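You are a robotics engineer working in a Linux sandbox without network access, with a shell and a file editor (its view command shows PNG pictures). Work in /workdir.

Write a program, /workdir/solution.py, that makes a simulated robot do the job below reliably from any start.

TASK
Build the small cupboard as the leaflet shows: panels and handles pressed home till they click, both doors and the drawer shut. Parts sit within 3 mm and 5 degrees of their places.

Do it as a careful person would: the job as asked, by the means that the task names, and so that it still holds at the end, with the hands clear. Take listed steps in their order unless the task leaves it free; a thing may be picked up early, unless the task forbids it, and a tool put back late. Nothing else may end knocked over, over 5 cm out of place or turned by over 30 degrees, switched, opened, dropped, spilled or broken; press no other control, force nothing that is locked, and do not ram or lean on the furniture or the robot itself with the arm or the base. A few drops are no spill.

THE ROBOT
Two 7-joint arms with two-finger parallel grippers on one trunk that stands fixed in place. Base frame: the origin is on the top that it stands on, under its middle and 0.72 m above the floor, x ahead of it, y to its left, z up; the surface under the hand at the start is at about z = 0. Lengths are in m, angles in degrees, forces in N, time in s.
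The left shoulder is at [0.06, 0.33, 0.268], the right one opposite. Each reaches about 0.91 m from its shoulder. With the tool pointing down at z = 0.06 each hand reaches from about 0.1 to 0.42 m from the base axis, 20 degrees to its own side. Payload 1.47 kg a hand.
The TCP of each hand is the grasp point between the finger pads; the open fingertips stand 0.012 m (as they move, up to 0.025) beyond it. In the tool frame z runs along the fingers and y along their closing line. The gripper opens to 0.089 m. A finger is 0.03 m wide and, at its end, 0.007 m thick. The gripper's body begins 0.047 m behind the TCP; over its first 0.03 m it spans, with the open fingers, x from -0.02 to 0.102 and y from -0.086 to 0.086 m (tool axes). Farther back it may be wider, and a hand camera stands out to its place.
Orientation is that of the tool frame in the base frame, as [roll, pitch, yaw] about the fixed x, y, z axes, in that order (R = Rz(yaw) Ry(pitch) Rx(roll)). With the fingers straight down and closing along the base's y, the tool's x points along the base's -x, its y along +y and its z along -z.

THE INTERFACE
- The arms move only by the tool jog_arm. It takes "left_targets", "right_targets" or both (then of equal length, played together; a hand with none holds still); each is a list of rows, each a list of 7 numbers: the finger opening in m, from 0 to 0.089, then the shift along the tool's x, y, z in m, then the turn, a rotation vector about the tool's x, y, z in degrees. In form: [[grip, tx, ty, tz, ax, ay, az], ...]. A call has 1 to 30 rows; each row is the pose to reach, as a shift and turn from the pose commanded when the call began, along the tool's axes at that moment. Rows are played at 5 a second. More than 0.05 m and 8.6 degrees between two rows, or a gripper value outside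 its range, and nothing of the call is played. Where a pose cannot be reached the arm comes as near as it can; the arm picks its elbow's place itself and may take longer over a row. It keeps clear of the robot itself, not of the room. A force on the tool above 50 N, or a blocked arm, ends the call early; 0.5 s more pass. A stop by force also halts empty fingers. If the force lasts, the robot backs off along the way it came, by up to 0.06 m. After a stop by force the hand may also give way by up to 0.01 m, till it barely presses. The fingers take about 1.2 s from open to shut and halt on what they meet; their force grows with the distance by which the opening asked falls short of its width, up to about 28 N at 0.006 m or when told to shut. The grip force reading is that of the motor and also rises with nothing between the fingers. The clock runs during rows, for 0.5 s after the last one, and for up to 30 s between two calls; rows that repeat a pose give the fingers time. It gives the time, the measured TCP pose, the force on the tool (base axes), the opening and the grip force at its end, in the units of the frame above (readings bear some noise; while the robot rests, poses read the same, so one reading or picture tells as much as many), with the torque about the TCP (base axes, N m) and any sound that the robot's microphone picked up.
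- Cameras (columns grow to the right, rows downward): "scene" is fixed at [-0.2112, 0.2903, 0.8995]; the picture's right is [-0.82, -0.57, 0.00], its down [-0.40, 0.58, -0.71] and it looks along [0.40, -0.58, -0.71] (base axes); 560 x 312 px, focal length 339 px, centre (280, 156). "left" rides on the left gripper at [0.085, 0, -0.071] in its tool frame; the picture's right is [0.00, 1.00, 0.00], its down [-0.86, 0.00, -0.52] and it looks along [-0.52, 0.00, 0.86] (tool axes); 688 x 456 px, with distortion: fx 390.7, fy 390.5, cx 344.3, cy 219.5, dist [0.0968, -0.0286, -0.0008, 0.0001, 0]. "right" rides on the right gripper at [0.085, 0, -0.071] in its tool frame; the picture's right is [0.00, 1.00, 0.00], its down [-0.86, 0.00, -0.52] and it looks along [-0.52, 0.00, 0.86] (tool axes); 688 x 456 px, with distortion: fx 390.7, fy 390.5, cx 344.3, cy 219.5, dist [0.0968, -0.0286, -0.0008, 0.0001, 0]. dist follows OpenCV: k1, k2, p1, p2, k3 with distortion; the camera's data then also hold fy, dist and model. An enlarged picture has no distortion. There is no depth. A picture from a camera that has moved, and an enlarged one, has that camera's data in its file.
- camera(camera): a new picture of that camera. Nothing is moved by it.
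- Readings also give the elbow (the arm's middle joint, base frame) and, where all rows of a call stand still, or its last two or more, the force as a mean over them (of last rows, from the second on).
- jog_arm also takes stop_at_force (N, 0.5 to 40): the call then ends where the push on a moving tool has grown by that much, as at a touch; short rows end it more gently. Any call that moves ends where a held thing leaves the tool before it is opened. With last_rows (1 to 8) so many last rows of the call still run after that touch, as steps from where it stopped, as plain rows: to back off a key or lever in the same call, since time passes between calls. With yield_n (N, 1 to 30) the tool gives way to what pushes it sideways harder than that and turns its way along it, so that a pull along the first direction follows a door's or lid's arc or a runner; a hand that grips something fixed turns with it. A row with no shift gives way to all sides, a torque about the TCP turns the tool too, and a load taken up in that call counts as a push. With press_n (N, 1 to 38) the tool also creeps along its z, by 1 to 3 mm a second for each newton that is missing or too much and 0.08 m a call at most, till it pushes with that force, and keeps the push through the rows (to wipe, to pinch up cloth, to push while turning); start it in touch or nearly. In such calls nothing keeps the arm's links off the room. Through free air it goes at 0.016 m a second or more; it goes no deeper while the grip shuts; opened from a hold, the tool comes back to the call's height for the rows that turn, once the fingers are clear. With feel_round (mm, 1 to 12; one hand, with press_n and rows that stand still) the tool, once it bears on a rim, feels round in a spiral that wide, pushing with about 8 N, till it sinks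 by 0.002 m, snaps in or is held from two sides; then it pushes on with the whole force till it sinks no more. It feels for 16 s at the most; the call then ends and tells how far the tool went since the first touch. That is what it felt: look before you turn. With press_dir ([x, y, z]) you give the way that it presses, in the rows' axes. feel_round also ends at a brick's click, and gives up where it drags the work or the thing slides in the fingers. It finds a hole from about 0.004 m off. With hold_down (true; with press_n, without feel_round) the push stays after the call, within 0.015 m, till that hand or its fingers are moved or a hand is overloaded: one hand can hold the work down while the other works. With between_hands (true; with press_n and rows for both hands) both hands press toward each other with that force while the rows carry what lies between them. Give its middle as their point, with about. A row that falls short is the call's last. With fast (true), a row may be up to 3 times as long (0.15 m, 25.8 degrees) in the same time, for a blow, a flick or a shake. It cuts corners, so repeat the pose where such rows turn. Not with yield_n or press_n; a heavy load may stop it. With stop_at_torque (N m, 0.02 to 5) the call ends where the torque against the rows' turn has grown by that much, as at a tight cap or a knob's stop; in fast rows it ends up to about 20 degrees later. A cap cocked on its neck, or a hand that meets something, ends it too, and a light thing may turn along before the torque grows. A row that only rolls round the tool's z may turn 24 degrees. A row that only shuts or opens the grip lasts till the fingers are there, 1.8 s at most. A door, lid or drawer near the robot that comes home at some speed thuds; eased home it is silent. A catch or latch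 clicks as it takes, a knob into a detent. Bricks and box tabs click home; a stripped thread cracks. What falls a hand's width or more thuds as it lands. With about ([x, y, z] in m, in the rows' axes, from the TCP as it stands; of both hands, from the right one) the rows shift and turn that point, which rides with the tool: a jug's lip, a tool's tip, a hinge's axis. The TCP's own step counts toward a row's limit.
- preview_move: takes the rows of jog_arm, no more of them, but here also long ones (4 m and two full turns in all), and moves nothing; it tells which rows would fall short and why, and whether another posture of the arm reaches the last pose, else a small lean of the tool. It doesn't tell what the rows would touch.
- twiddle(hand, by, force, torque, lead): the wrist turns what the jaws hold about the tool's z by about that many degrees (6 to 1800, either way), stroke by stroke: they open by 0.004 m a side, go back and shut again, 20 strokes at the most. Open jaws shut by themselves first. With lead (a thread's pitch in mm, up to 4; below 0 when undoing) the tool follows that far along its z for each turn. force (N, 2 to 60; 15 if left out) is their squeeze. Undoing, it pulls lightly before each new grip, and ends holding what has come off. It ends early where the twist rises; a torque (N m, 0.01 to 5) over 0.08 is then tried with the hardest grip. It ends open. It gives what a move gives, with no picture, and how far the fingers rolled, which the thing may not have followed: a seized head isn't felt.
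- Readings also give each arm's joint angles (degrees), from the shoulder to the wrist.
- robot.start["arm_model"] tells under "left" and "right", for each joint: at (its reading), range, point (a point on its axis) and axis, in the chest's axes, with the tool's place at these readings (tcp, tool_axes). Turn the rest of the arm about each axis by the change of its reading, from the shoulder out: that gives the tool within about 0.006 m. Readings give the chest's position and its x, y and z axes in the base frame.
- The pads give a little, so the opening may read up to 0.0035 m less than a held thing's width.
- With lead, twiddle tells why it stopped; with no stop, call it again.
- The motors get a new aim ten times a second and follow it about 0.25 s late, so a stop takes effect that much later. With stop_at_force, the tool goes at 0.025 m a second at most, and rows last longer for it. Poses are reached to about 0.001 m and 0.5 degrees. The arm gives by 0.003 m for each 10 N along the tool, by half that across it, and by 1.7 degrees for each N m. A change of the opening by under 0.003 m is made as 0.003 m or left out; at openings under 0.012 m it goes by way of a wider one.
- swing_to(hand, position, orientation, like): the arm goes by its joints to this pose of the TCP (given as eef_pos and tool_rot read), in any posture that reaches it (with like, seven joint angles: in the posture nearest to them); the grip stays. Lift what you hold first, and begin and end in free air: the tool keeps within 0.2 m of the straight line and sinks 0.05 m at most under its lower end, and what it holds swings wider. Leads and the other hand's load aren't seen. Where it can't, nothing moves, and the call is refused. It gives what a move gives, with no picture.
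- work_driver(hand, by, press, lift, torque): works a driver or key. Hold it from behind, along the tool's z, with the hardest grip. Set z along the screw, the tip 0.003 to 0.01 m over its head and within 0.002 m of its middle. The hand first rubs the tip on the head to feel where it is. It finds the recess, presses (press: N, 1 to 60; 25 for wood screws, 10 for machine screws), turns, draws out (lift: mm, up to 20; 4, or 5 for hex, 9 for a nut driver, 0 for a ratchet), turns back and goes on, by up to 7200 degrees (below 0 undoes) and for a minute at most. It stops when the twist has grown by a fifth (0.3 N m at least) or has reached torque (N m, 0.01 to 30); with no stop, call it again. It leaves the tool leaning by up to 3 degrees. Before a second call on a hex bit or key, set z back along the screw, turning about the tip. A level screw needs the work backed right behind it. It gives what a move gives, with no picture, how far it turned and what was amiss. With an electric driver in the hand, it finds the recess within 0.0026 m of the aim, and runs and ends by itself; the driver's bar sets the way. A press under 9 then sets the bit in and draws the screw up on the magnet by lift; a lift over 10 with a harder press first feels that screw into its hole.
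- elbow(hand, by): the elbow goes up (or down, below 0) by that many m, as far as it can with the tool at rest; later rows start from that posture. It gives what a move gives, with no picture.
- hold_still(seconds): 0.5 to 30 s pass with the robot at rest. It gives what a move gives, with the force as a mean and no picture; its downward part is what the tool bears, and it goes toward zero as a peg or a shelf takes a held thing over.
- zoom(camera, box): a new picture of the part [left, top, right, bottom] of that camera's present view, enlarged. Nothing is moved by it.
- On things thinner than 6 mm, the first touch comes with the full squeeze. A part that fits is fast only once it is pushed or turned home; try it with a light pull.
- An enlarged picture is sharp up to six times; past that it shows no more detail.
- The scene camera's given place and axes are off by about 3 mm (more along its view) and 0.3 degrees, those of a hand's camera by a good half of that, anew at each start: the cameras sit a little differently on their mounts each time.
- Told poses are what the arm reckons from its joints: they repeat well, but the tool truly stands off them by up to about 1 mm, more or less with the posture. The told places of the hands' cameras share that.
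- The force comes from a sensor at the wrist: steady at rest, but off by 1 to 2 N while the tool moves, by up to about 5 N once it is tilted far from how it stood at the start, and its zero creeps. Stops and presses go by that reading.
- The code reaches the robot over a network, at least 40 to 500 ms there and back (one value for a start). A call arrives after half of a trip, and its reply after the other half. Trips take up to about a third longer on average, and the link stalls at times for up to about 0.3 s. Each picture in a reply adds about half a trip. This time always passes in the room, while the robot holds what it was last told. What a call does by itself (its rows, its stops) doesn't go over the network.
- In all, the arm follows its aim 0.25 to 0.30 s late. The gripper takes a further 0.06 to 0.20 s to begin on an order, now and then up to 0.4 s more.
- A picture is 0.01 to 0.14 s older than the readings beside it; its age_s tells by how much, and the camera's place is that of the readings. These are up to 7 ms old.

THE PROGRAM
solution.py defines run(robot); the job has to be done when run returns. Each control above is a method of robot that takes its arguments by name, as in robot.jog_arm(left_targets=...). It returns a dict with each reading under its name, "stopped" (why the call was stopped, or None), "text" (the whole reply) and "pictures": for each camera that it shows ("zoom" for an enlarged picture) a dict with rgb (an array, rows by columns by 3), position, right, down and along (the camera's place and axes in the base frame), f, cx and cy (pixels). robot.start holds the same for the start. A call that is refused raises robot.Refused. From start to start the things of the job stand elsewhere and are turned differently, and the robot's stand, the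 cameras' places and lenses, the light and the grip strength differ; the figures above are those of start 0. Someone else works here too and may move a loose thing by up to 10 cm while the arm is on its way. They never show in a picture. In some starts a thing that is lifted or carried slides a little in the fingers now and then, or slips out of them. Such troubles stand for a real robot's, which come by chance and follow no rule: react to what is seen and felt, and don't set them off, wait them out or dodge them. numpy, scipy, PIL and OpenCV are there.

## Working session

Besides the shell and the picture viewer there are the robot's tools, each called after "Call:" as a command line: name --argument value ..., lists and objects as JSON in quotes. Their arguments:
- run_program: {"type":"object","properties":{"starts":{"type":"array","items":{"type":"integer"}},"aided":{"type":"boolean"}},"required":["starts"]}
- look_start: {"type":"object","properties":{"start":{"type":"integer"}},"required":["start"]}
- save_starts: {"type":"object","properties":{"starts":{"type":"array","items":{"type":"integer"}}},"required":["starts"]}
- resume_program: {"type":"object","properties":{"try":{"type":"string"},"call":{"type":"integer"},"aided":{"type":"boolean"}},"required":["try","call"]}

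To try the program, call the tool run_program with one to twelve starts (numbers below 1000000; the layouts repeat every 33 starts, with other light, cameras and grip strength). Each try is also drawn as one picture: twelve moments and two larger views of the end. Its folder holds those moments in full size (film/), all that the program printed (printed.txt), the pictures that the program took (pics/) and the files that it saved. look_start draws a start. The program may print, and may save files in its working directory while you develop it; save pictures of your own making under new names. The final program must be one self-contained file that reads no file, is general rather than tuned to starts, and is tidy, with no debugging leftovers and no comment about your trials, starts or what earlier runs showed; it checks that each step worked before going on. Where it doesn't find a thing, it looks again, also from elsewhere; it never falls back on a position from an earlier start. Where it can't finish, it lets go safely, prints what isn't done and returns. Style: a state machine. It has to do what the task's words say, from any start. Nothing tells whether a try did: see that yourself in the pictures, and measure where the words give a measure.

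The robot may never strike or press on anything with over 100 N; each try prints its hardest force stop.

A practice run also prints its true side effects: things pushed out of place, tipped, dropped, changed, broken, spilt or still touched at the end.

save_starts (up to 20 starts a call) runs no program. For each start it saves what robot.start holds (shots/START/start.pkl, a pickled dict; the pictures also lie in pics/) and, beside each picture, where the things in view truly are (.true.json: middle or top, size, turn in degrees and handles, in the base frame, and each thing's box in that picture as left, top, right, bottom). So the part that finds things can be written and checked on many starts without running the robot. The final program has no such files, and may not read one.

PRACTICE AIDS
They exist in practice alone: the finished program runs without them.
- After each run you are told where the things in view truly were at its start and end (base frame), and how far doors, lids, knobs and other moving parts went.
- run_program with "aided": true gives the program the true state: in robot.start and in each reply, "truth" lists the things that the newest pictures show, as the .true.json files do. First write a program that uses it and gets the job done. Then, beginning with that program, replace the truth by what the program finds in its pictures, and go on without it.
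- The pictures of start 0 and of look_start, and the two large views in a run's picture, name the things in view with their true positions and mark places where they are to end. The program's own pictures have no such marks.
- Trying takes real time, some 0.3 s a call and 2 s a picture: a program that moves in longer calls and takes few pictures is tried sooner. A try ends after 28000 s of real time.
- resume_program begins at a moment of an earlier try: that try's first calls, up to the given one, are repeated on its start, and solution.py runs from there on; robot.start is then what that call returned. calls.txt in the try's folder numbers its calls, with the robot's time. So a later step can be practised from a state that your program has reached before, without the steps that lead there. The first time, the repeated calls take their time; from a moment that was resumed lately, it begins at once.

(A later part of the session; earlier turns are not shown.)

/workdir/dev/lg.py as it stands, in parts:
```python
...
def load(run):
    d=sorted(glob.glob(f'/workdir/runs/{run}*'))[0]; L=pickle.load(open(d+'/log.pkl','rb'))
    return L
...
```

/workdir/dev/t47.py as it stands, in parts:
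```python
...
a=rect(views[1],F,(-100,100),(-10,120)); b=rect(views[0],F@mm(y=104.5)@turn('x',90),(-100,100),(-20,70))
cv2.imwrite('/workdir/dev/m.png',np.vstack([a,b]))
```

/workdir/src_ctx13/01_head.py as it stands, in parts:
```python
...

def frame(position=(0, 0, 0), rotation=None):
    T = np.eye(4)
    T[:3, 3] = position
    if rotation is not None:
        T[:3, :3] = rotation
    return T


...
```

```bash
cd /workdir && sed -n 1,330p src/09_build.py
```

```text
# ---------------------------------------------------------------- handling the parts

ENTERED = 4.5 * MM
AROUND = sorted(product(np.arange(-2, 3) * 1.8, np.arange(-2, 3) * 1.6), key=np.linalg.norm)
HARDEST = 46


class Hands(Planner):
    """Takes, puts down and presses."""

    def take(self, move):
        """Looks at the thing from behind its grasp, grips it, and lifts it clear or has the other hand let go."""
        thing, arm, grasp, giver = move.thing, move.arm, move.grasp, self.other(move.arm)
        self.spread(arm, grasp.opening)
        for _ in range(2):
            expected = thing.pose
            self.approach(arm, thing, grasp, move.taking)
            if not self.observe(thing, arm, 0.35 if thing.seen_by else SEEN) and not giver.presenting:
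                thing.lost, self.insert.lost = True, thing.pocket is not None
                raise Trouble(f"the {thing.kind.name} is not where it was")
            if gap(expected, thing.pose)[0] < 6 * MM:
                break
        tool, thing.seen_by = thing.pose @ grasp.tool, None
        above = thing.corners[:, 2].max() + 8 * MM - lowest(moved(arm.hand(), tool))
        near = tool @ shift(z=-np.clip(above / max(-tool[2, 2], 0.5), 0.015, 0.05))
        if clearance(moved(arm.hand(), [near, tool]), self.obstacles(arm, [thing])) < -1.5 * MM:
            raise Trouble(f"the {thing.kind.name} has to be taken in another way")
        arm.settle(near)
        if arm.feel(frame((arm.aim - near)[:3, 3]) @ tool, 4, 4 * MM) and gap(arm.pose, tool)[0] > 2.5 * MM:
            arm.slide(near)
            raise Trouble(f"something is in the way of the fingers at the {thing.kind.name}")
        arm.grip(0)
        if grasp.missed(arm.width):
            arm.grip(grasp.opening)
            arm.slide(near)
            raise Trouble(f"the fingers missed the {thing.kind.name}")
        off = inverse(arm.pose) @ tool
        seat = shift(off[0, 3], 0, off[2, 3]) @ turn("y", np.degrees(rotation_vector(off)[1])) @ inverse(grasp.tool)
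        arm.load = Load(thing, grasp, seat, None if giver.presenting else thing.pose)
        if giver.presenting:
            self.let_go(giver)
        elif thing is self.cupboard:
            arm.slide(LOW[0] @ arm.aim, 2 * MM)
        else:
            way, thing.pocket = UP if thing.pocket is None else thing.pose[:3, 2], None
            arm.slide(frame(way * 0.035) @ arm.aim, 8 * MM)

    def approach(self, arm, thing, grasp, joints):
        """Goes to where the camera sees the thing well: backed off from the grasp, and beside a thin thing."""
        tool, hand = thing.pose @ grasp.tool, arm.hand()
        size = np.ptp(apply(inverse(tool), thing.corners)[:, :2], axis=0)
        obstacles = self.obstacles(arm, planning=True)
        aside = np.sign(self.insert.pose[:3, 1] @ tool[:3, 1]) * 0.06 * (size[1] < 0.025 < size[0] / 2)
        for back, side in product((0.085 + 0.7 * size.min(), 0.085, 0.05), (-aside, aside, 0)):
            pose = tool @ shift(0, side, -back)
            chain = self.follow(arm, [tool, tool @ shift(z=-back / 2), pose], hand, obstacles, joints)
            if chain and clearance(moved(hand, pose), obstacles) > (5 * MM if side else 0):
                return self.travel(arm, pose, chain[-1])
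        raise Trouble(f"the {arm.side} arm cannot get at the {thing.kind.name}")

    def look_across(self, arm):
        """Has the other camera measure how far the load has slid between the fingers."""
        load, thing, other = arm.load, arm.load.thing, self.other(arm)
        middle, obstacles, hand = thing.middle, self.obstacles(other), hand_solids(WIDE)
        screens, offers = np.vstack([arm.links(arm.joints), MAST, *[each.solids for each in self.standing()]]), []
        for azimuth, tilt, distance in product(range(0, 360, 15), (70, 55), (0.27, 0.36, 0.48)):
            vantage = looking(middle, distance, azimuth, tilt)
            eye = (vantage @ CAMERA)[:3, 3]
            facing = abs(unit(eye - middle) @ arm.pose[:3, 1])
            if (facing > 0.4 and distances(np.linspace(middle, eye, 12)[2:], screens).min() > 0.035
                    and clearance(moved(hand, vantage), obstacles) > 0.03
                    and (chain := self.follow(other, [vantage], hand, obstacles))):
                offers.append((strain(chain[0]) + distance - 4 * facing, vantage, chain[0]))
        self.spread(other, WIDE)
        for _, vantage, joints in sorted(offers, key=by_merit)[:6]:
            with suppress(Trouble):
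                self.travel(other, vantage, joints, alone=False)
                break
        else:
            return
        self.observe(thing, other)
        seat = inverse(arm.pose) @ thing.pose
        seat = shift(y=(load.seat - seat)[1, 3]) @ seat
        if np.abs(apply(seat - load.seat, thing.kind.shape.corners)).max() > 2.5 * MM:
            load.seat = seat
        self.park(other)

    def lower(self, arm, goal, shifts):
        """Lets the load sink to the goal, shifted this way and that till it gets there. Gives what the
        force read before the touch, or None."""
        for x, y in shifts:
            arm.settle(arm.holding(mm(z=14) @ goal @ mm(x, y)))
            rest, arm.heard = arm.force, ""
            for force in (3.5, 6, 8):
                touched = arm.feel(shift(z=-arm.height(goal) - 5 * MM) @ arm.aim, force)
                if not touched or not 2.5 * MM < arm.height(goal) < 6.5 * MM:
                    break
            if touched and (arm.height(goal) < ENTERED or "snap" in arm.heard):
                return rest
            if not touched:
                break
        arm.slide(mm(z=14 - arm.height(goal) / MM) @ arm.aim)
        return None

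    def sound(self, arm, ledge):
        """Lowers the load onto a ledge, to learn how far it has slid down between the fingers."""
        above = mm(z=6) @ ledge
        if arm.feel(arm.holding(above), 3, 4 * MM) or arm.feel(arm.holding(mm(z=-4) @ ledge), 2.5):
            slid = arm.height(ledge)
            if MM < slid < 0.04:
                arm.load.seat = inverse(arm.pose) @ shift(z=-slid) @ arm.pose @ arm.load.seat
        arm.slide(arm.holding(above) if arm.height(above) < 0 else mm(z=6) @ arm.aim)

    def let_go(self, arm):
        """Opens the fingers and backs off."""
        load, arm.load, arm.presenting = arm.load, None, False
        load.thing.seen_by = None
        arm.grip(load.grasp.opening)
        arm.slide(arm.aim @ mm(z=-50), 10 * MM)

    def put_down(self, arm, goal, joints=None):
        """Sets the load down on the table, in a pocket or on the cupboard."""
        thing = arm.load.thing
        pocket = self.pocket_at(thing.kind, goal)
        if thing is self.cupboard:
            arm.slide(arm.holding(LOW[0] @ goal), 8 * MM)
        else:
            self.travel(arm, arm.holding(mm(z=60) @ goal @ mm(y=0 if pocket is None else 9)), joints)
        if pocket is not None:
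            goal = self.insert.pose @ pocket
            for shifts in (AROUND[:9], AROUND):
                self.sound(arm, goal @ mm(0, 9, 10.4) @ shift(z=-thing.kind.shape.bounds[0, 2]))
                arm.slide(arm.holding(mm(z=24) @ goal))
                if not arm.feel(arm.holding(mm(z=14) @ goal), 4) and self.lower(arm, goal, shifts) is not None:
                    break
                arm.slide(arm.holding(mm(z=140) @ goal), 0.015)
                self.look_across(arm)
            else:
                raise Trouble(f"the {thing.kind.name} does not go into its pocket")
        elif thing is self.cupboard or not arm.feel(arm.holding(mm(z=14) @ goal), 4, 4 * MM):
            arm.feel(arm.holding(mm(z=-4) @ goal), 2.5)
        thing.pose, thing.pocket = shift(*(arm.pose @ arm.load.seat - goal)[:2, 3]) @ goal, pocket
        self.let_go(arm)

    def lay_aside(self, arm):
        """Lets the load go on bare table, as low as the grasp allows; failing that, on what is under it."""
        thing, kind, obstacles = arm.load.thing, arm.load.thing.kind, self.obstacles(arm, planning=True)
        hand = np.vstack([hand_solids(arm.load.grasp.opening), arm.hand()[HAND_SIZE:]])
        rests = [turn("x", tilt) @ turn("z", yaw) @ rest @ twin for tilt, yaw, rest, twin in product(
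            (0, 45, 65, 90), (0, 90, 180, 270), kind.rests() if thing is not self.cupboard else (), kind.twins)]
        rests = [shift(z=MM - lowest(moved(hand, arm.holding(rest)))) @ rest for rest in rests]
        rests.sort(key=lambda rest: apply(rest, kind.shape.middle)[2] + 3 * lowest(moved(kind.shape.solids, rest)))
        for rest, spot, yaw in product(rests[:10], self.clearings(thing), range(0, 360, 45)):
            tools = [arm.holding(mm(z=z) @ kind.laid(rest, spot, yaw)) for z in (60, 0)]
            if clearance(moved(hand, tools), obstacles) > 0 and (chain := self.follow(arm, tools, hand, obstacles)):
                with suppress(Trouble):
                    self.travel(arm, tools[0], chain[0])
                break
        arm.feel(shift(z=-lowest(moved(hand, arm.aim)) - 4 * MM) @ arm.aim, 3, 3 * MM)
        thing.lost = True
        self.let_go(arm)

    def press(self, arm, most, rest):
        """Pushes down ever harder till it clicks, keeps the push straight, and eases it again. `rest` is
        what the force read before the touch."""
        start = arm.pose
        for force in np.linspace(most / 5, most, 5):
            goal = frame(-arm.give((UP * force - arm.force + rest) * [0.5, 0.5, 1])) @ arm.aim
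            if "snap" in arm.heard or gap(arm.pose, start)[0] > 0.015 or not arm.jog(line(arm.aim, goal, MM) + [goal]):
                break
        arm.jog([frame(arm.give(arm.force - rest)) @ arm.aim] * 2)
        return "snap" in arm.heard

    def point_at(self, thing, spot, way, run=0.0, leans=(0,), heading=None):
        """Brings the shut fingers of a hand 12 mm before a spot that is to be touched along `way` and moved
        by `run`, and gives that arm. The hand leans about the x axis of the cupboard, or of `heading`."""
        hand, offers = hand_solids(0), []
        tip = apply(shift(z=fingertips(0)), corners_of(np.array([[-16, -7, 0], [16, 7, 0]]) * MM))
        heading = frame(rotation=self.cupboard.pose[:3, :3]) if heading is None else heading
        for arm, lean, yaw in product(self.arms, leans, (0, 90, 180, 270)):
            tool = heading @ turn("x", lean) @ turn("z", yaw) @ DOWN
            ends = apply(tool, tip)
            tool[:3, 3] = spot - ends[ends @ way > np.max(ends @ way) - MM].mean(0)
            poses = [frame(ahead) @ tool for ahead in (-12 * MM * way, -4 * MM * way, run - 2 * MM * way)]
            obstacles = self.obstacles(arm, [thing], planning=True)
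            room = min(clearance(moved(hand, poses), obstacles), clearance(moved(hand, poses[:2]), thing.solids))
            if room > MM and (chain := self.follow(arm, poses, hand, obstacles)):
                effort = strain(chain[0]) + np.abs(chain[0] - arm.joints).max() / 200
                offers.append((effort + (arm is not self.cupboard.seen_by), arm, poses[0], chain[0]))
        if not offers:
            return None
        _, arm, start, joints = min(offers, key=by_merit)
        self.spread(arm, 0)
        self.travel(arm, start, joints)
        arm.settle(start)
        return arm


# ---------------------------------------------------------------- the state machine

PATIENCE = 20


class Builder(Hands):
    """Each state is a method that does its part of the work and gives the next state."""

    def __init__(self, robot):
        super().__init__(robot)
        self.steps, self.done = steps_of_leaflet(), []
        self.surveyed, self.checked = False, True
        self.part = self.move = self.twin = self.placed = None
        self.troubles, self.misses = Counter(), 0

    def run(self):
        state = self.choose
        while state:
            try:
                state = state()
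            except Exception as trouble:
                state = self.stumble(trouble)
        self.finish()

    def stumble(self, trouble):
        """Books a trouble against the step and its grasp, and gives up after too many."""
        print(f"Trouble: {trouble}.")
        self.troubles[len(self.done)] += getattr(trouble, "weight", Impasse.weight)
        if self.move:
            self.failures[self.move.thing, self.move.arm, self.move.grasp] += 1
        return self.recover if self.troubles[len(self.done)] < PATIENCE else None

    @property
    def step(self):
        return self.steps[0]

    def seat(self, offset=np.eye(4)):
        """Where the part is to go, moved by `offset` in the cupboard's axes."""
        return self.cupboard.pose @ offset @ self.step.seat @ self.twin

    def choose(self):
        if not self.surveyed:
            return self.look_around
        if any(thing.lost for thing in self.things):
            return self.search
        if self.placed:
            return self.press_home if self.step.push else self.shut
        if not self.checked:
            return self.check
        if not self.steps:
            return None
        seat = (self.cupboard.pose @ self.step.seat)[:3, 3]
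        self.part = min([thing for thing in self.things if thing.kind is self.step.kind],
                        key=lambda thing: (thing.pocket is not None, np.linalg.norm(thing.middle - seat)))
        if move := self.plan(self.part, self.step):
            self.move = move
        return self.measure if move else self.rescue

    def rescue(self):
        """Takes a part that lies or leans badly by whatever grasp fits, to set it down anew."""
        part, others, offers, pocket = self.part, self.blockers(self.part), [], self.part.pocket
        if any(self.scoops(part)):
            return self.upend
        downward = [grasp for grasp in spare_grasps(part.kind) if (part.pose @ grasp.tool)[2, 2] < 0]
        for (arm, grasp), (cost, joints) in self.holds(part, part.pose, among=downward).items():
            room = clearance(moved(hand_solids(grasp.opening), part.pose @ grasp.tool @ BACKING), others, 6 * MM)
            cost += 2 * self.failures[part, arm, grasp] - 0.5 * room / MM
            offers.append((cost, Move(part, arm, grasp, joints, None, None, cost)))
        if not offers:
            return self.drag
        self.move = min(offers, key=by_merit)[1]
        self.take(self.move)
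        self.move.arm.load.origin = None if pocket is None else self.insert.pose @ pocket
        raise Trouble(f"the {part.kind.name} lay badly")

    def upend(self):
        """Stands a board that lies upside down on its far edge: one finger goes under the near edge and lifts
        it, till the hand can pinch the board and turn it up."""
        part = self.part
        _, arm, yaw, grasp, joints, (hover, under, *way) = min(self.scoops(part), key=by_merit)
        self.failures[part, arm, yaw] += 1
        self.spread(arm, WIDE)
        self.travel(arm, hover, joints)
        part.lost = True
        arm.feel(shift(z=-lowest(moved(arm.hand(), hover)) - 4 * MM) @ hover, 2.5)
        level = shift(z=lowest(moved(arm.hand(), arm.pose)))
        arm.trace([level @ shift(z=(under - hover)[2, 3]) @ hover, level @ under, level @ way[0]], 2.5 * MM)
        arm.grip(0)
        if grasp.missed(arm.width):
            arm.slide(arm.aim @ mm(z=-30))
            raise Trouble(f"the fingers missed the {part.kind.name}")
        arm.load = Load(part, grasp, inverse(grasp.tool), None)
        arm.trace(way, 6 * MM)
        arm.feel(mm(z=-25) @ arm.aim, 2.5)
        self.let_go(arm)
        raise Trouble(f"the {part.kind.name} lay upside down")

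    def drag(self):
        """Pulls a part that no hand can take to where one can, with shut fingers on its top."""
        part, shape = self.part, self.part.kind.shape
        tops = apply(part.pose, shape.skin[shape.normal @ part.pose[2, :3] > 0.5])
        spot = max(tops, key=lambda top: 2.5 * top[2] - np.linalg.norm((top - part.middle)[:2]))
        part.lost = True
        for _, run, heading in sorted(self.runs(part), key=by_merit):
            if arm := self.point_at(part, spot, -UP, run, (0, 20, 40), heading):
                if arm.feel(mm(z=-17) @ arm.aim, 2.5):
                    arm.slide(mm(z=-1.8) @ arm.aim)
                    arm.feel(frame(run) @ arm.aim, 12, 4 * MM)
                arm.slide(mm(z=20) @ arm.aim)
                part.pose = frame(run) @ part.pose
                raise Trouble(f"the {part.kind.name} lay where no hand could take it")
        raise Impasse(f"no hand can bring the {part.kind.name} to its seat")

    def look_around(self):
        if missing := self.survey(self.troubles[0] % 4):
            raise Trouble("not found: " + ", ".join(missing))
        self.surveyed = True
        return self.choose

    def search(self):
        self.cupboard.seen_by = self.insert.seen_by = None
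        self.checked = not self.done
        for thing in self.things:
            if thing.lost:
                self.find(thing)
        return self.choose

    def measure(self):
        """Has the hand that is to carry the part measure where it comes from and where it goes."""
        move, last = self.move, self.move.then or self.move
        for arm in (self.other(move.arm), move.arm):
            if not arm.lens.calibrated:
```

```bash
cd /workdir && sed -n 330,544p src/09_build.py
```

```text
            if not arm.lens.calibrated:
                self.calibrate(arm)
        racking = self.pocket_at(move.thing.kind, last.goal) is not None
        for base, arm in ((self.insert, last.arm if racking else move.thing.pocket is not None and move.arm),
                          (self.cupboard, last.final and last.arm)):
            if arm and base.seen_by is not arm:
                vantages = self.vantages(base, [arm]) or self.vantages(base)
                if vantages and base.seen_by is not vantages[0][0]:
                    self.inspect(base, vantages)
                    return self.choose
        return self.fetch

    def fetch(self):
        move = self.move
        turned = inverse(self.cupboard.pose @ self.step.seat) @ move.goal
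        self.twin, self.misses = min(move.thing.kind.twins, key=lambda twin: gap(twin, turned)[1]), 0
        self.take(move)
        return self.present if move.then else self.bring if move.final else self.lay_over

    def present(self):
        """Holds the part out for the other hand to take."""
        arm = self.move.arm
        self.travel(arm, arm.holding(self.move.goal), self.move.putting)
        arm.presenting, self.move = True, self.move.then
        return self.fetch

    def lay_over(self):
        self.put_down(self.move.arm, self.move.goal, self.move.putting)
        return self.choose

    def bring(self):
        arm, step = self.move.arm, self.step
        self.travel(arm, arm.holding(self.seat(step.way[0])), self.move.putting)
        if step.ledge is not None:
            self.sound(arm, self.seat(step.ledge))
        if arm.feel(arm.holding(self.seat(step.way[-1])), 5, 5 * MM):
            return self.realign
        return {CLIP: self.fit_clip, DRAWER: self.slide_drawer}.get(step.kind, self.insert_part)

    def realign(self):
        """After a miss: backs the part out, and measures anew how it is held and where it is to go."""
        arm = self.move.arm
        self.misses += 1
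        back = self.seat(self.step.way[0])[:3, 3] - (arm.pose @ arm.load.seat)[:3, 3]
        for share in ([1, 1, 0], [0, 0, 1]) if self.step.kind is DRAWER else ([0, 0, 1], [1, 1, 0]):
            arm.slide(frame(back * share) @ arm.aim, 0.015)
        self.cupboard.seen_by = None
        if self.misses > (2 if self.step.kind in RACKED else 1):
            raise Trouble(f"the {self.step.kind.name} does not go into its seat")
        self.travel(arm, mm(z=max(0, 130 - self.step.way[0][2, 3] / MM)) @ arm.aim, arm.joints)
        self.look_across(arm)
        if self.step.kind not in (*BOARDS, DRAWER):     # these hide the cupboard from the hand's own camera
            self.inspect(self.cupboard, self.vantages(self.cupboard, [arm]) or self.vantages(self.cupboard))
        return self.bring

    def insert_part(self):
        arm, step = self.move.arm, self.step
        rest = self.lower(arm, self.seat(), AROUND if self.misses else AROUND[:13])
        if rest is None:
            return self.realign
        clicked = step.push and self.press(arm, step.push, rest)
        return self.release if clicked or arm.height(self.seat()) < 3.5 * MM else self.realign

    def fit_clip(self):
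        """The clip goes in tipped, till its low end meets the notch's end, and is then brought level."""
        arm, step = self.move.arm, self.step
        side = np.sign(step.seat[0, 3])
        pivot = step.seat @ mm(18 * side, 0, 13)

        def tipped(x, y, z, angle=8):
            return arm.holding(self.seat(mm(x * side, y, z) @ pivot @ turn("y", angle * side) @ inverse(pivot)))

        for y in (0, 1.3, -1.3, 2.6, -2.6):
            arm.settle(tipped(-4, y, 20))
            rest, arm.heard = arm.force, ""
            if not arm.feel(tipped(-4, y, 2.5), 3):
                break
        else:
            return self.realign
        for x in (0, 2, -2):
            rows = ((-2.5, 8), (-1, 8), (0.3, 8), (1.5, 8), (1.5, 6), (1.5, 4), (1, 2), (0.5, 0), (0, 0), (0, 0))
            arm.jog([tipped(x + ahead, y, 2.5, angle) for ahead, angle in rows], stop_at_force=8)
            arm.feel(tipped(x, y, -2, 0), 4)
            if arm.height(self.seat()) < 3.5 * MM:
                self.press(arm, step.push, rest)
                return self.release
            arm.trace([tipped(x, y, 7, 0), tipped(-4, y, 7), tipped(-4, y, 2.5)], 3 * MM)
        return self.realign

    def slide_drawer(self):
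        """The drawer's back passes between shelf and top, and then between the sides. Where it catches,
        force and torque tell on which side."""
        arm, cupboard, aside = self.move.arm, self.cupboard.pose, np.zeros(3)
        depth = DRAWER.shape.bounds[1, 1]

        def back():
            return apply(inverse(cupboard) @ arm.pose @ arm.load.seat, (0, depth, 0.026))

        def with_back_at(y):
            return arm.holding(self.seat(frame(aside) @ shift(0, y - depth - self.step.seat[1, 3], 1.5 * MM)))

        y = -0.062
        for _ in range(14):
            arm.settle(with_back_at(y - 3 * MM))
            force, torque = arm.force, arm.torque
            if not arm.nudge(with_back_at(max(y + 8 * MM, -0.036))):
                break
            lever = arm.pose[:3, 3] - apply(cupboard, back())
            push = (arm.force - force) @ cupboard[:3, :3]
            moment = (arm.torque - torque + np.cross(lever, arm.force - force)) @ cupboard[:3, :3]
            x, _, z = np.cross(Y, moment) / -push[1]
            y = back()[1]
            arm.slide(with_back_at(y - 3 * MM))
            aside += MM * (1.3 * np.sign(x) * X if y > -0.051 and abs(x) > 0.045 else Z * (2 if z > -0.01 else -1.5))
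        else:
            return self.realign
        arm.nudge(with_back_at((self.step.short @ self.step.seat)[1, 3] + depth), 5 * MM, 2)
        return self.release if back()[1] > -0.02 else self.realign

    def release(self):
        arm, step = self.move.arm, self.step
        self.placed = arm.load.thing
        self.placed.pose = arm.pose @ arm.load.seat if step.kind is DRAWER else self.cupboard.pose @ step.seat
        if "snap" in arm.heard and step.push or step.kind in DOORS:
            self.count_in()
        self.let_go(arm)
        return self.choose

    def press_home(self):
        """Presses with shut fingers on a part that has not clicked in the hand."""
        for spot in self.step.spots:
            if arm := self.point_at(self.placed, apply(self.placed.pose, np.array(spot) * MM), -UP):
                rest, arm.heard = arm.force, ""
                if arm.feel(mm(z=-20) @ arm.aim, 4):
                    self.press(arm, HARDEST, rest)
                if "snap" in arm.heard:
                    self.count_in()
                arm.slide(mm(z=15) @ arm.aim)
                if not self.placed:
                    return self.choose
        self.placed.lost, self.placed = True, None
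        raise Trouble(f"the {self.step.kind.name} does not click")

    def shut(self):
        """Pushes a door or the drawer to."""
        step, part, way = self.step, self.placed, self.cupboard.pose[:3, 1]
        step.pokes += 1
        for spot in np.roll(step.spots, step.pokes // 2, 0) * MM:
            run = apply(self.cupboard.pose @ step.seat - part.pose, spot) @ way
            solid = distances(spot[None], part.kind.shape.solids).min() < 4 * MM
            if arm := solid and self.point_at(part, apply(part.pose, spot), way, run * way, (0, 12, 25, 45, 65)):
                if not arm.nudge(frame(way * (12 * MM + run - 4 * MM)) @ arm.aim, 6 * MM, 2):
                    arm.nudge(frame(way * (4 + 2 * step.pokes + 4 * (step.kind is DRAWER)) * MM) @ arm.aim)
                arm.slide(frame(-way * 0.015) @ arm.aim, 2 * MM)
                break
        self.count_in()
        return self.choose

    def count_in(self):
        """Books the placed part as one of the cupboard's."""
        print(f"The {self.step.kind.name} is in.")
        self.things.remove(self.placed)
        self.done.append(self.steps.pop(0))
        self.cupboard.kind, self.placed, self.checked = assembly(self.done), None, False

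    def check(self):
        """Looks where the cupboard stands, and after work on its front whether doors and drawer are shut."""
        cupboard, arm, last = self.cupboard, self.move.arm, self.done[-1].kind
        front = last in (*DOORS, CLIP, DRAWER) and (self.vantages(cupboard, [arm], sides=FRONT)
                                                    or self.vantages(cupboard, sides=FRONT))
        view = self.inspect(cupboard, front or self.vantages(cupboard, [arm]) or self.vantages(cupboard))
        for step in [step for step in self.done if front and not step.push]:
            group = [step] + [other for other in self.done if step.kind in DOORS and other.kind is CLIP
                              and gap(other.seat, step.seat)[0] < 0.09]
            kind = Kind(step.kind.name, joined([(each.kind, inverse(step.seat) @ each.seat) for each in group], 3))
            rest, seat = assembly([other for other in self.done if other not in group]), cupboard.pose @ step.seat
            others = np.vstack([self.blockers(cupboard), moved(rest.shape.solids, cupboard.pose)])
            freedom = (0.03, 1, 0.03, 0, 0, 0) if step.kind is DRAWER else (0.03, 0.03, 0.03, 0, 0, 1.5)
            merit, pose = locate(kind.shape, seat, [view], others, freedom, seat @ mm(37 * np.sign(step.seat[0, 3])))
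            ajar = step.spots[0][1] * MM - apply(inverse(seat) @ pose, np.array(step.spots[0]) * MM)[1]
            gone = merit < 0.4 and len(group) == 1
            if gone or merit > 0.55 and ajar > (2 + 0.7 * step.pokes) * MM:
                self.things.append(Thing(step.kind if gone else kind, pose, lost=gone))
                self.placed, cupboard.kind = None if gone else self.things[-1], rest
                self.done.remove(step)
                self.steps.insert(0, step)
                raise Trouble(f"the {step.kind.name} " + ("is not in its seat" if gone else "stands ajar"))
        self.checked = True
        return self.choose

    def recover(self):
        """Puts back what a hand holds, or lays it aside if that has failed."""
        self.left.presenting = self.right.presenting = False
        for arm in self.arms:
            if arm.load and arm.load.origin is None:
                self.lay_aside(arm)
            elif arm.load:
                origin, arm.load.origin = arm.load.origin, None
                self.put_down(arm, origin)
        return self.choose

    def finish(self):
        self.left.presenting = self.right.presenting = False
        for action, arm in product((self.lay_aside, self.park), self.arms):
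            with suppress(Trouble, Slip):
                if arm.load or action == self.park:
                    action(arm)
        if self.steps:
            print("Not done:", ", ".join(step.kind.name for step in self.steps))
        else:
            print("The cupboard is built." if self.checked else "The cupboard is built, but could not be looked over.")


def run(robot):
    Builder(robot).run()
```

```bash
cd /workdir && ls -d runs/*start* | awk -F'start' '{ if ($2%33==13) print $0 }'; ls runs/039_start442/pics | grep png | tr '\n' ' '; echo; awk '$1>=480 && $1<=640' runs/039_start442/calls.txt | awk '{printf "%s:%s:%s ", $1,$2,$4}'; cat dev/hooks.py
```

```text
runs/015_start46
runs/026_start112
runs/028_start145
runs/033_start211
runs/036_start277
runs/039_start442
000_left.png 000_right.png 000_scene.png 011_zoom.png 014_zoom.png 025_zoom.png 029_zoom.png 031_zoom.png 033_zoom.png 039_zoom.png 041_zoom.png 045_zoom.png 048_zoom.png 051_zoom.png 055_zoom.png 058_zoom.png 069_zoom.png 072_zoom.png 074_zoom.png 076_zoom.png 079_zoom.png 083_zoom.png 1002_zoom.png 1010_zoom.png 1014_zoom.png 1020_zoom.png 1024_zoom.png 1029_zoom.png 1034_zoom.png 1039_zoom.png 1052_zoom.png 1054_zoom.png 1056_zoom.png 1059_zoom.png 1063_zoom.png 1068_zoom.png 1073_zoom.png 1089_zoom.png 1091_zoom.png 1093_zoom.png 1096_zoom.png 1100_zoom.png 1103_zoom.png 1107_zoom.png 110_zoom.png 114_zoom.png 137_zoom.png 141_zoom.png 173_zoom.png 178_zoom.png 202_zoom.png 205_zoom.png 228_zoom.png 234_zoom.png 263_zoom.png 269_zoom.png 286_zoom.png 315_zoom.png 319_zoom.png 345_zoom.png 350_zoom.png 372_zoom.png 380_zoom.png 382_zoom.png 388_zoom.png 410_zoom.png 416_zoom.png 418_zoom.png 424_zoom.png 450_zoom.png 453_zoom.png 476_zoom.png 484_zoom.png 494_zoom.png 510_zoom.png 512_zoom.png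 514_zoom.png 517_zoom.png 521_zoom.png 526_zoom.png 531_zoom.png 546_zoom.png 548_zoom.png 550_zoom.png 553_zoom.png 558_zoom.png 563_zoom.png 569_zoom.png 582_zoom.png 584_zoom.png 586_zoom.png 590_zoom.png 595_zoom.png 601_zoom.png 606_zoom.png 619_zoom.png 621_zoom.png 623_zoom.png 626_zoom.png 631_zoom.png 637_zoom.png 642_zoom.png 656_zoom.png 658_zoom.png 660_zoom.png 663_zoom.png 669_zoom.png 674_zoom.png 679_zoom.png 693_zoom.png 695_zoom.png 697_zoom.png 701_zoom.png 706_zoom.png 711_zoom.png 716_zoom.png 730_zoom.png 732_zoom.png 734_zoom.png 737_zoom.png 742_zoom.png 747_zoom.png 752_zoom.png 765_zoom.png 767_zoom.png 769_zoom.png 772_zoom.png 776_zoom.png 781_zoom.png 787_zoom.png 801_zoom.png 803_zoom.png 805_zoom.png 808_zoom.png 812_zoom.png 817_zoom.png 822_zoom.png 836_zoom.png 838_zoom.png 840_zoom.png 843_zoom.png 847_zoom.png 852_zoom.png 857_zoom.png 866_zoom.png 870_zoom.png 875_zoom.png 879_zoom.png 884_zoom.png 889_zoom.png 894_zoom.png 902_zoom.png 906_zoom.png 911_zoom.png 916_zoom.png 921_zoom.png 926_zoom.png 931_zoom.png 939_zoom.png 943_zoom.png 948_zoom.png 951_zoom.png 955_zoom.png 960_zoom.png 966_zoom.png 974_zoom.png 978_zoom.png 983_zoom.png 987_zoom.png 992_zoom.png 997_zoom.png 
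480:977.7:jog_arm 481:980.0:swing_to 482:982.0:swing_to 483:984.3:jog_arm 484:985.4:jog_arm 485:986.5:jog_arm 486:988.8:jog_arm 487:990.0:jog_arm 488:994.9:jog_arm 489:996.0:jog_arm 490:998.4:jog_arm 491:1000.4:jog_arm 492:1002.1:swing_to 493:1002.2:zoom 494:1004.1:swing_to 495:1004.3:zoom 496:1006.2:swing_to 497:1006.3:zoom 498:1011.4:swing_to 499:1013.6:swing_to 500:1013.8:zoom 501:1015.0:jog_arm 502:1016.6:swing_to 503:1018.2:swing_to 504:1019.5:jog_arm 505:1019.7:zoom 506:1021.1:jog_arm 507:1022.7:swing_to 508:1024.2:swing_to 509:1025.8:jog_arm 510:1025.9:zoom 511:1031.3:jog_arm 512:1033.4:swing_to 513:1035.6:swing_to 514:1037.7:swing_to 515:1037.8:zoom 516:1043.4:jog_arm 517:1045.5:swing_to 518:1047.6:swing_to 519:1049.9:jog_arm 520:1051.0:jog_arm 521:1053.2:jog_arm 522:1054.4:jog_arm 523:1059.3:jog_arm 524:1060.4:jog_arm 525:1062.8:jog_arm 526:1064.7:jog_arm 527:1066.4:swing_to 528:1066.6:zoom 529:1068.5:swing_to 530:1068.6:zoom 531:1070.6:swing_to 532:1070.7:zoom 533:1075.8:swing_to 534:1078.0:swing_to 535:1079.1:jog_arm 536:1079.2:zoom 537:1080.4:jog_arm 538:1082.0:swing_to 539:1083.7:swing_to 540:1085.0:jog_arm 541:1085.2:zoom 542:1086.6:jog_arm 543:1088.2:swing_to 544:1089.7:swing_to 545:1091.3:jog_arm 546:1091.5:zoom 547:1097.0:jog_arm 548:1099.1:swing_to 549:1101.1:swing_to 550:1103.3:swing_to 551:1103.4:zoom 552:1107.6:jog_arm 553:1109.9:swing_to 554:1112.0:swing_to 555:1114.3:jog_arm 556:1115.4:jog_arm 557:1117.7:jog_arm 558:1118.8:jog_arm 559:1123.7:jog_arm 560:1124.8:jog_arm 561:1127.4:jog_arm 562:1129.3:jog_arm 563:1131.0:swing_to 564:1131.1:zoom 565:1133.0:swing_to 566:1133.2:zoom 567:1135.1:swing_to 568:1135.2:zoom 569:1140.0:swing_to 570:1142.2:swing_to 571:1142.3:zoom 572:1143.6:jog_arm 573:1145.2:swing_to 574:1146.9:swing_to 575:1148.2:jog_arm 576:1148.4:zoom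 577:1149.8:jog_arm 578:1151.5:swing_to 579:1153.1:swing_to 580:1154.6:jog_arm 581:1154.8:zoom 582:1160.7:jog_arm 583:1162.8:swing_to 584:1165.0:swing_to 585:1167.1:swing_to 586:1167.3:zoom 587:1171.3:jog_arm 588:1173.4:swing_to 589:1175.5:swing_to 590:1178.0:jog_arm 591:1179.1:jog_arm 592:1180.2:jog_arm 593:1182.6:jog_arm 594:1183.7:jog_arm 595:1188.6:jog_arm 596:1189.7:jog_arm 597:1192.0:jog_arm 598:1194.0:jog_arm 599:1195.7:swing_to 600:1195.8:zoom 601:1197.9:swing_to 602:1198.0:zoom 603:1199.9:swing_to 604:1200.1:zoom 605:1204.5:swing_to 606:1206.7:swing_to 607:1206.9:zoom 608:1208.2:jog_arm 609:1209.8:swing_to 610:1211.4:swing_to 611:1212.8:jog_arm 612:1212.9:zoom 613:1214.3:jog_arm 614:1215.9:swing_to 615:1217.5:swing_to 616:1219.0:jog_arm 617:1219.2:zoom 618:1224.5:jog_arm 619:1226.7:swing_to 620:1228.7:swing_to 621:1231.5:swing_to 622:1231.7:zoom 623:1237.9:jog_arm 624:1240.1:swing_to 625:1242.2:swing_to 626:1244.5:jog_arm 627:1245.6:jog_arm 628:1246.7:jog_arm 629:1249.0:jog_arm 630:1250.1:jog_arm 631:1255.0:jog_arm 632:1256.1:jog_arm 633:1258.4:jog_arm 634:1260.4:jog_arm 635:1262.3:swing_to 636:1262.4:zoom 637:1264.4:swing_to 638:1264.5:zoom 639:1266.4:swing_to 640:1266.6:zoom 

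# ======== dev hooks
import pickle, time, sys, traceback
np.set_printoptions(precision=1,suppress=True,linewidth=200)
LOG=[]; CLOCK=[0]; TRUTH=[None]; VERB=[1]
def show(T): return '%.1f %.1f %.1f y%.1f t%.1f'%(*(T[:3,3]*1000),yaw_of(T),tilt_of(T))
def d6(T): return '%s %s'%(T[:3,3]*1000,np.degrees(rotation_vector(T)))
class Spy:
    def __init__(s,r): s.r=r; s.start=r.start; s.Refused=r.Refused; s.n=0; s.last={}
    def __getattr__(s,name):
        def f(**k):
            try: x=getattr(s.r,name)(**k)
            except s.r.Refused as e: print('   REFUSED',name,str(e)[:100],np.int32(k.get('like',0)),np.int32(s.last.get(k.get('hand','left')+'_joint angles',0)),[f.name for f in traceback.extract_stack()][-9:-4]); raise
            s.n+=1; CLOCK[0]=x.get('clock',CLOCK[0]); CLOCK[1:]=[s.n]
            if 'left_joint angles' in x: s.last=x
            if x.get('truth'): TRUTH[0]=x['truth']
            return x
        return f
_call=Arm._call
def call(s,control,**k):
    n=len(s.heard)
    try: _call(s,control,**k)
    finally:
        st=[f.name for f in traceback.extract_stack()]; who=[n for n in st if n in('press','lower','fit_clip','slide_drawer','press_home','shut','put_down','sound','drag','upend')]
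        new=len(s.heard)>n
        if who and ('press' in who or who[-1] in('fit_clip','slide_drawer','upend','drag') or 'feel' in st or 'nudge' in st) or s.stopped or new:
            print('   #%d %s %s z%.1f F%s w%.1f %s %s'%(CLOCK[1],s.side[0],who[-1] if who else st[-4],s.pose[2,3]*1000,s.force,s.width*1000,(s.stopped or '').replace('stopped in row','row').replace(' (%s hand)'%s.side,'').split('changed by as')[0].replace('the force on the tool ','F')[:70],s.heard[n:] or ''),*(['T',s.torque*100,s.pose[:2,3]*1000] if 'nudge' in st else []))
Arm._call=call
_view=World.view
def view(s,arm,points=None):
    v=_view(s,arm,points); v.n=len(LOG); who=[f.name for f in traceback.extract_stack()][-4:-1]
    LOG.append(dict(n=v.n,call=CLOCK[1],who=who,side=arm.side,pose=arm.pose,width=arm.width,png=cv2.imencode('.png',v.rgb)[1],told=v.told,f=v.focal,centre=v.centre,blind=cv2.imencode('.png',np.uint8(v.blind))[1],lens=(arm.lens.mount.copy(),arm.lens.balance),truth=TRUTH[0],
        load=arm.load and (arm.load.thing.kind.name,arm.load.seat),things=[(t.kind.name,t.pose) for t in s.standing()],members=[('plinth',np.eye(4))]+[(d.kind.name,d.seat) for d in s.done],fits=[]))
    return v
World.view=view
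_fit=fit
def fit(shape,pose,views,*a,**k):
    T,q=_fit(shape,pose,views,*a,**k); who=traceback.extract_stack()[-2].name
    if who=='calibrate': print('  v%d %s %s q%.2f'%(views[-1].n,who,d6(inverse(pose)@T),q),views[0].lens.mount*1000)
    return T,q
def kind_name(shape): return next((k.name for k in globals().values() if isinstance(k,Kind) and k.shape is shape),'insert' if len(set(shape.colour))>1 and 'grey' in shape.colour else 'cupboard')
_locate=locate
def locate(shape,pose,views,*a,**k):
    q,T=_locate(shape,pose,views,*a,**k); who=traceback.extract_stack()[-2].name
    for v in views: LOG[v.n]['fits'].append((T,q,pose,kind_name(shape)))
    if who!='observe': print('  v%d %s %s %s q%.2f'%(views[-1].n,who,kind_name(shape),d6(inverse(pose)@T),q))
    return q,T
_seek=seek
def seek(shape,near,radius,views,*a,**k):
    q,T=_seek(shape,near,radius,views,*a,**k)
    if T is not None:
        for v in views: LOG[v.n]['fits'].append((T,q,T,kind_name(shape)))
    print('  v%d seek %s %s q%.2f'%(views[-1].n,kind_name(shape),T is not None and show(T),q)); return q,T
_lying=lying
def lying(kind,near,views,*a):
    q,T=_lying(kind,near,views,*a)
    for v in views: LOG[v.n]['fits'].append((T,q,T,kind.name))
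    print('  v%d lying %s %s q%.2f'%(views[-1].n,kind.name,show(T),q)); return q,T
def against_truth(s,thing,T):
    key={'cupboard':'plinth','left door':'pink','right door':'pink'}.get(thing.kind.name,thing.kind.name)
    c=apply(T,[0,0,0] if thing is s.cupboard else thing.kind.shape.middle); tt=min([t for t in TRUTH[0] or [] if key in t['name']],key=lambda t:np.linalg.norm(c-t['centre']),default=None)
    return '' if tt is None else 'err %s %.1f'%((T[:3,:3].T@(c-tt['centre']))[:2]*1000,(yaw_of(T)-tt['yaw']+45)%90-45)+(' tilt %.0f/%.0f'%(tilt_of(T),tt['tilt']) if tt['tilt']>3 else '')
_observe=Sight.observe
def observe(s,thing,arm,*a):
    old=thing.pose; r=_observe(s,thing,arm,*a); T,q,*_=LOG[-1]['fits'][-1]
    print('  v%d %s observe %s %s q%.2f %s %s'%(len(LOG)-1,arm.side[0],thing.kind.name,d6(inverse(old)@T),q,against_truth(s,thing,T),'' if r else 'NOT SEEN')); return r
Sight.observe=observe
_confirm=Sight.confirm
def confirm(s,thing,*a):
    r=_confirm(s,thing,*a); print('  confirm',thing.kind.name,r,show(thing.pose),thing.pocket is not None,against_truth(s,thing,thing.pose)); return r
Sight.confirm=confirm
_cand=Sight.candidates
def candidates(s,kinds,views,*a,**k):
    r=_cand(s,kinds,views,*a,**k); print('  v%d cand'%views[-1].n,' | '.join('%.2f %s %.0f,%.0f,%.0f'%(m,t.kind.name[:6],*t.pose[:2,3]*1000,yaw_of(t.pose))+('t%.0f'%tilt_of(t.pose) if tilt_of(t.pose)>1 else '') for m,t in r[:5])); return r
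Sight.candidates=candidates
_plan=Planner.plan
def plan(s,thing,step):
    m=_plan(s,thing,step)
    if m is None: print('#%d t%.0f NOPLAN here %d'%(CLOCK[1],CLOCK[0],len(s.holds(thing,thing.pose)))); return
    print('#%d t%.0f PLAN %s %s g%d cost %.1f final %s q %s -> %s'%(CLOCK[1],CLOCK[0],m.thing.kind.name,m.arm.side,[g is m.grasp for g in m.thing.kind.grasps].index(True),m.cost,m.final,np.int32(m.taking),np.int32(m.putting)),*(['THEN g%d'%[g is m.then.grasp for g in m.thing.kind.grasps].index(True)] if m.then else [])); return m
Planner.plan=plan
_height=Arm.height
_sound=Hands.sound
def sound(s,arm,ledge):
    old=arm.load.seat; _sound(s,arm,ledge); print('      sounded %.1f applied %.1f'%(SOUND[0]*1000,gap(old,arm.load.seat)[0]*1000))
Hands.sound=sound
SOUND=[0]
_feel=Arm.feel
def feel(s,*a,**k):
    r=_feel(s,*a,**k); f=sys._getframe(1)
    if f.f_code.co_name=='lower': print('      h%.1f (%.1f %.1f)'%(s.height(f.f_locals['goal'])*1000,f.f_locals['x'],f.f_locals['y']))
    if f.f_code.co_name=='sound': SOUND[0]=s.height(f.f_locals['ledge'])
    return r
Arm.feel=feel
_run=run
def run(robot):
    t=time.time(); c=time.process_time(); real=sys.stdout; sys.stdout=open('out.txt','w',buffering=1)
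    try: _run(Spy(robot))
    except Exception: traceback.print_exc(file=sys.stdout)
    finally:
        pickle.dump(LOG,open('log.pkl','wb')); print('END calls',CLOCK[1],'clock %.0f real %.0f cpu %.0f views %d'%(CLOCK[0],time.time()-t,time.process_time()-c,len(LOG)))
        sys.stdout=real; L=open('out.txt').read().splitlines(); print('in',sum(' is in.' in l for l in L),'troubles',sum('Trouble' in l for l in L),L[-2][:90],L[-1][4:])
# ---- checkpoints for resume_program
import io, os
def _ids():
    g={'K'+k.name:k for k in globals().values() if isinstance(k,Kind)}
    g.update({'P%d'%i:p for i,(k,p) in enumerate(POCKETS)}); return g
def save_state(b):
    ids={id(v):k for k,v in _ids().items()}
    class P(pickle.Pickler):
        def persistent_id(s,o):
            if isinstance(o,Spy): return 'robot'
            if isinstance(o,Kind): return 'Kplinth' if o.name=='cupboard' else 'K'+o.name
            if isinstance(o,Step): return 'step'
            if isinstance(o,Counter): return 'counter'
            return ids.get(id(o))
        def reducer_override(s,o):
            if type(o).__name__ in('Thing','Arm','Lens','Load','Grasp','Move'): return dict,(),None,None,iter([('_cls',type(o).__name__),*o.__dict__.items()])
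            return NotImplemented
    d={k:v for k,v in b.__dict__.items() if k not in('move','parked','done','meeting','failures','part')}; d['_arm']=b.move and b.move.arm.side; d['_n']=len(b.steps); d['_parked']=[b.parked[a] for a in b.arms]
    P(open('state_%d.pkl'%CLOCK[1],'wb')).dump(d)
def load_state(b,robot,path):
    ids=_ids(); ids['robot']=robot; ids['step']=None; ids['counter']=Counter()
    class U(pickle.Unpickler):
        def persistent_load(s,k): return ids[k]
    memo={}
    def conv(o):
        if id(o) in memo: return memo[id(o)]
        if isinstance(o,dict) and '_cls' in o:
            r=memo[id(o)]=object.__new__(globals()[o['_cls']]); r.__dict__.update({k:conv(v) for k,v in o.items() if k!='_cls'}); return r
        if isinstance(o,(list,tuple)): return type(o)(conv(x) for x in o)
        return o
    raw=U(open(path,'rb')).load(); d={k:conv(v) for k,v in raw.items()}
    n=d.pop('_n'); d.pop('_parked'); side=d.pop('_arm',None); k=len(b.steps)-n; d['done'],d['steps']=b.steps[:k],b.steps[k:]; d['troubles']=Counter(); d['surveyed']=True
    fresh=b.arms; parked=[b.parked[a] for a in fresh]; b.__dict__.update(d); b.parked=dict(zip(b.arms,parked))
    for a,f in zip(b.arms,fresh): a.__dict__={**f.__dict__,**a.__dict__,'heard':''}
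    b.move=Move(None,getattr(b,side or 'left'),None,None,None,None,0)
    if b.done: b.cupboard.kind=assembly(b.done)
_choose=Builder.choose
def choose(s):
    if s.surveyed and not any(a.load for a in s.arms): save_state(s)
    return _choose(s)
Builder.choose=choose
RESUME=None
_init=Builder.__init__
def init(s,robot):
    if not RESUME: return _init(s,robot)
    now=robot.start; robot.start=pickle.load(open('/workdir/shots/0/start.pkl','rb')); _init(s,robot); robot.start=now
    load_state(s,robot,RESUME); robot.n=int(RESUME.split('_')[-1][:-4]); CLOCK[1:]=[robot.n]
Builder.__init__=init
_stumble=Builder.stumble
def stumble(s,t):
    if not isinstance(t,(Trouble,Slip)): traceback.print_exc(file=sys.stdout)
    return _stumble(s,t)
Builder.stumble=stumble
_check=Builder.check
def check(s):
    name=s.done[-1].kind.name; r=_check(s); T=TRUTH[0] or []
    p=[t for t in T if 'plinth' in t['name']]
    if p:
        P=flat(*p[0]['centre'][:2],p[0]['yaw']); print('   truth: cup',(s.cupboard.pose-P)[:2,3]*1000,'%.1f'%wrap(yaw_of(s.cupboard.pose)-yaw_of(P)),'|',' | '.join('%s %s y%d t%d'%(t['name'].replace('small ','').replace('cupboard ','')[:9],apply(inverse(P),t['centre'])*1000,wrap(t['yaw']-p[0]['yaw']),t['tilt']) for t in T if np.linalg.norm(np.subtract(t['centre'],p[0]['centre'])[:2])<.11 and (name.replace('left ','').replace('right ','') in t['name'] or 'pink' in t['name'] and abs(wrap(t['yaw']-p[0]['yaw']))>1)))
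    if len(s.done)>=STOP.get(START(),STOP.get(0,99)): return None
    return r
Builder.check=check
# ---- injected faults: FAULTS[start or 0][number of done steps] = ('drop', share) | ('slide', x, z, angle) | ('cup', x, y, yaw)
FAULTS={}; STOP={}
def START(): return int(os.getcwd().split('start')[-1]) if 'start' in os.getcwd() else FAULTS.get('start',0)
def fault(s,kind):
    F=FAULTS.get(START(),FAULTS.get(0,{})); f=F.get(len(s.done))
    if f and f[0]==kind: print('FAULT',f); return F.pop(len(s.done))[1:]
_take=Hands.take
def take(s,m):
    if m.final and (f:=fault(s,'slide')):
        off=mm(f[0],0,-f[1])@turn('y',f[2]); real=m.grasp; m.grasp=replace(real,tool=real.tool@off); _take(s,m); m.grasp=real; m.arm.load.seat=off@m.arm.load.seat
    else: _take(s,m)
Hands.take=take
_bring=Builder.bring
def bring(s):
    arm=s.move.arm
    if f:=fault(s,'drop'):
        goal=arm.holding(s.seat(s.step.way[0])); t=arm.load.thing; P=frame(arm.aim[:3,3]+f[0]*(goal-arm.aim)[:3,3],arm.aim[:3,:3])@turn('z',f[2] if len(f)>2 else 0); P[2,3]+=f[1]-lowest(moved(arm.hand(),P))
        while clearance(moved(arm.hand(),P),s.obstacles(arm,planning=True))<.03 and P[2,3]<.5: P[2,3]+=.01
        if not s.follow(arm,[P],arm.hand(),s.obstacles(arm,planning=True)): P=goal
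        s.travel(arm,P); arm.load=None; arm.grip(.05); arm.grip(0); t.lost=True; raise Trouble('dropped on purpose')
    if f:=fault(s,'cup'): s.cupboard.pose=s.cupboard.pose@flat(f[0]*MM,f[1]*MM,f[2])
    return _bring(s)
Builder.bring=bring
```

```bash
cd /workdir && grep -h "carrying" runs/033_start211/out.txt | head -20 | cut -c1-220; python - <<'E'
import cv2,numpy as np,json
ids=[450,453,476,484,494,510,512,514,517,521,526,531,546,558,563,569,1089,1096,1103,1107]
ims=[]
for i in ids:
    im=cv2.imread('runs/039_start442/pics/%03d_zoom.png'%i)
    j=json.load(open('runs/039_start442/pics/%03d_zoom.json'%i))
    s=min(320/im.shape[1],240/im.shape[0]); im=cv2.resize(im,None,fx=s,fy=s,interpolation=cv2.INTER_AREA)
    c=np.zeros((240,320,3),np.uint8); c[:im.shape[0],:im.shape[1]]=im
    cv2.putText(c,'%d %s'%(i,np.int32(np.array(j['position'])*1000)),(3,14),0,.45,(0,0,255),1); ims.append(c)
cv2.imwrite('dev/m.png',np.vstack([np.hstack(ims[i:i+4]) for i in range(0,20,4)]))
E
```

```text
#441 t878 PLAN carrying handle right g13 cost 5.7 final False q [-24 -15   0 171 -28  43 -29] -> [ -24   60   60  168  -43  -73 -138]
  v49 r observe carrying handle [-0.1  0.  -0.2] [0.  0.3 0. ] q0.88 err [-0.9  0. ] 0.2 tilt 98/97 
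#463 t935 PLAN carrying handle left g3 cost 0.1 final True q [ 53 -28   0 137   0  70  67] -> [ 50 -36   0 141   0  74  63]
  v50 l observe carrying handle [0.8 0.4 0. ] [0.  0.  0.1] q0.94 err [ 0.9 -0.7] 0.3 
The carrying handle is in.
   truth: cup [ 1.1 -0.3] -0.2 | carrying  [  0.   0. 243.] y0 t0
```

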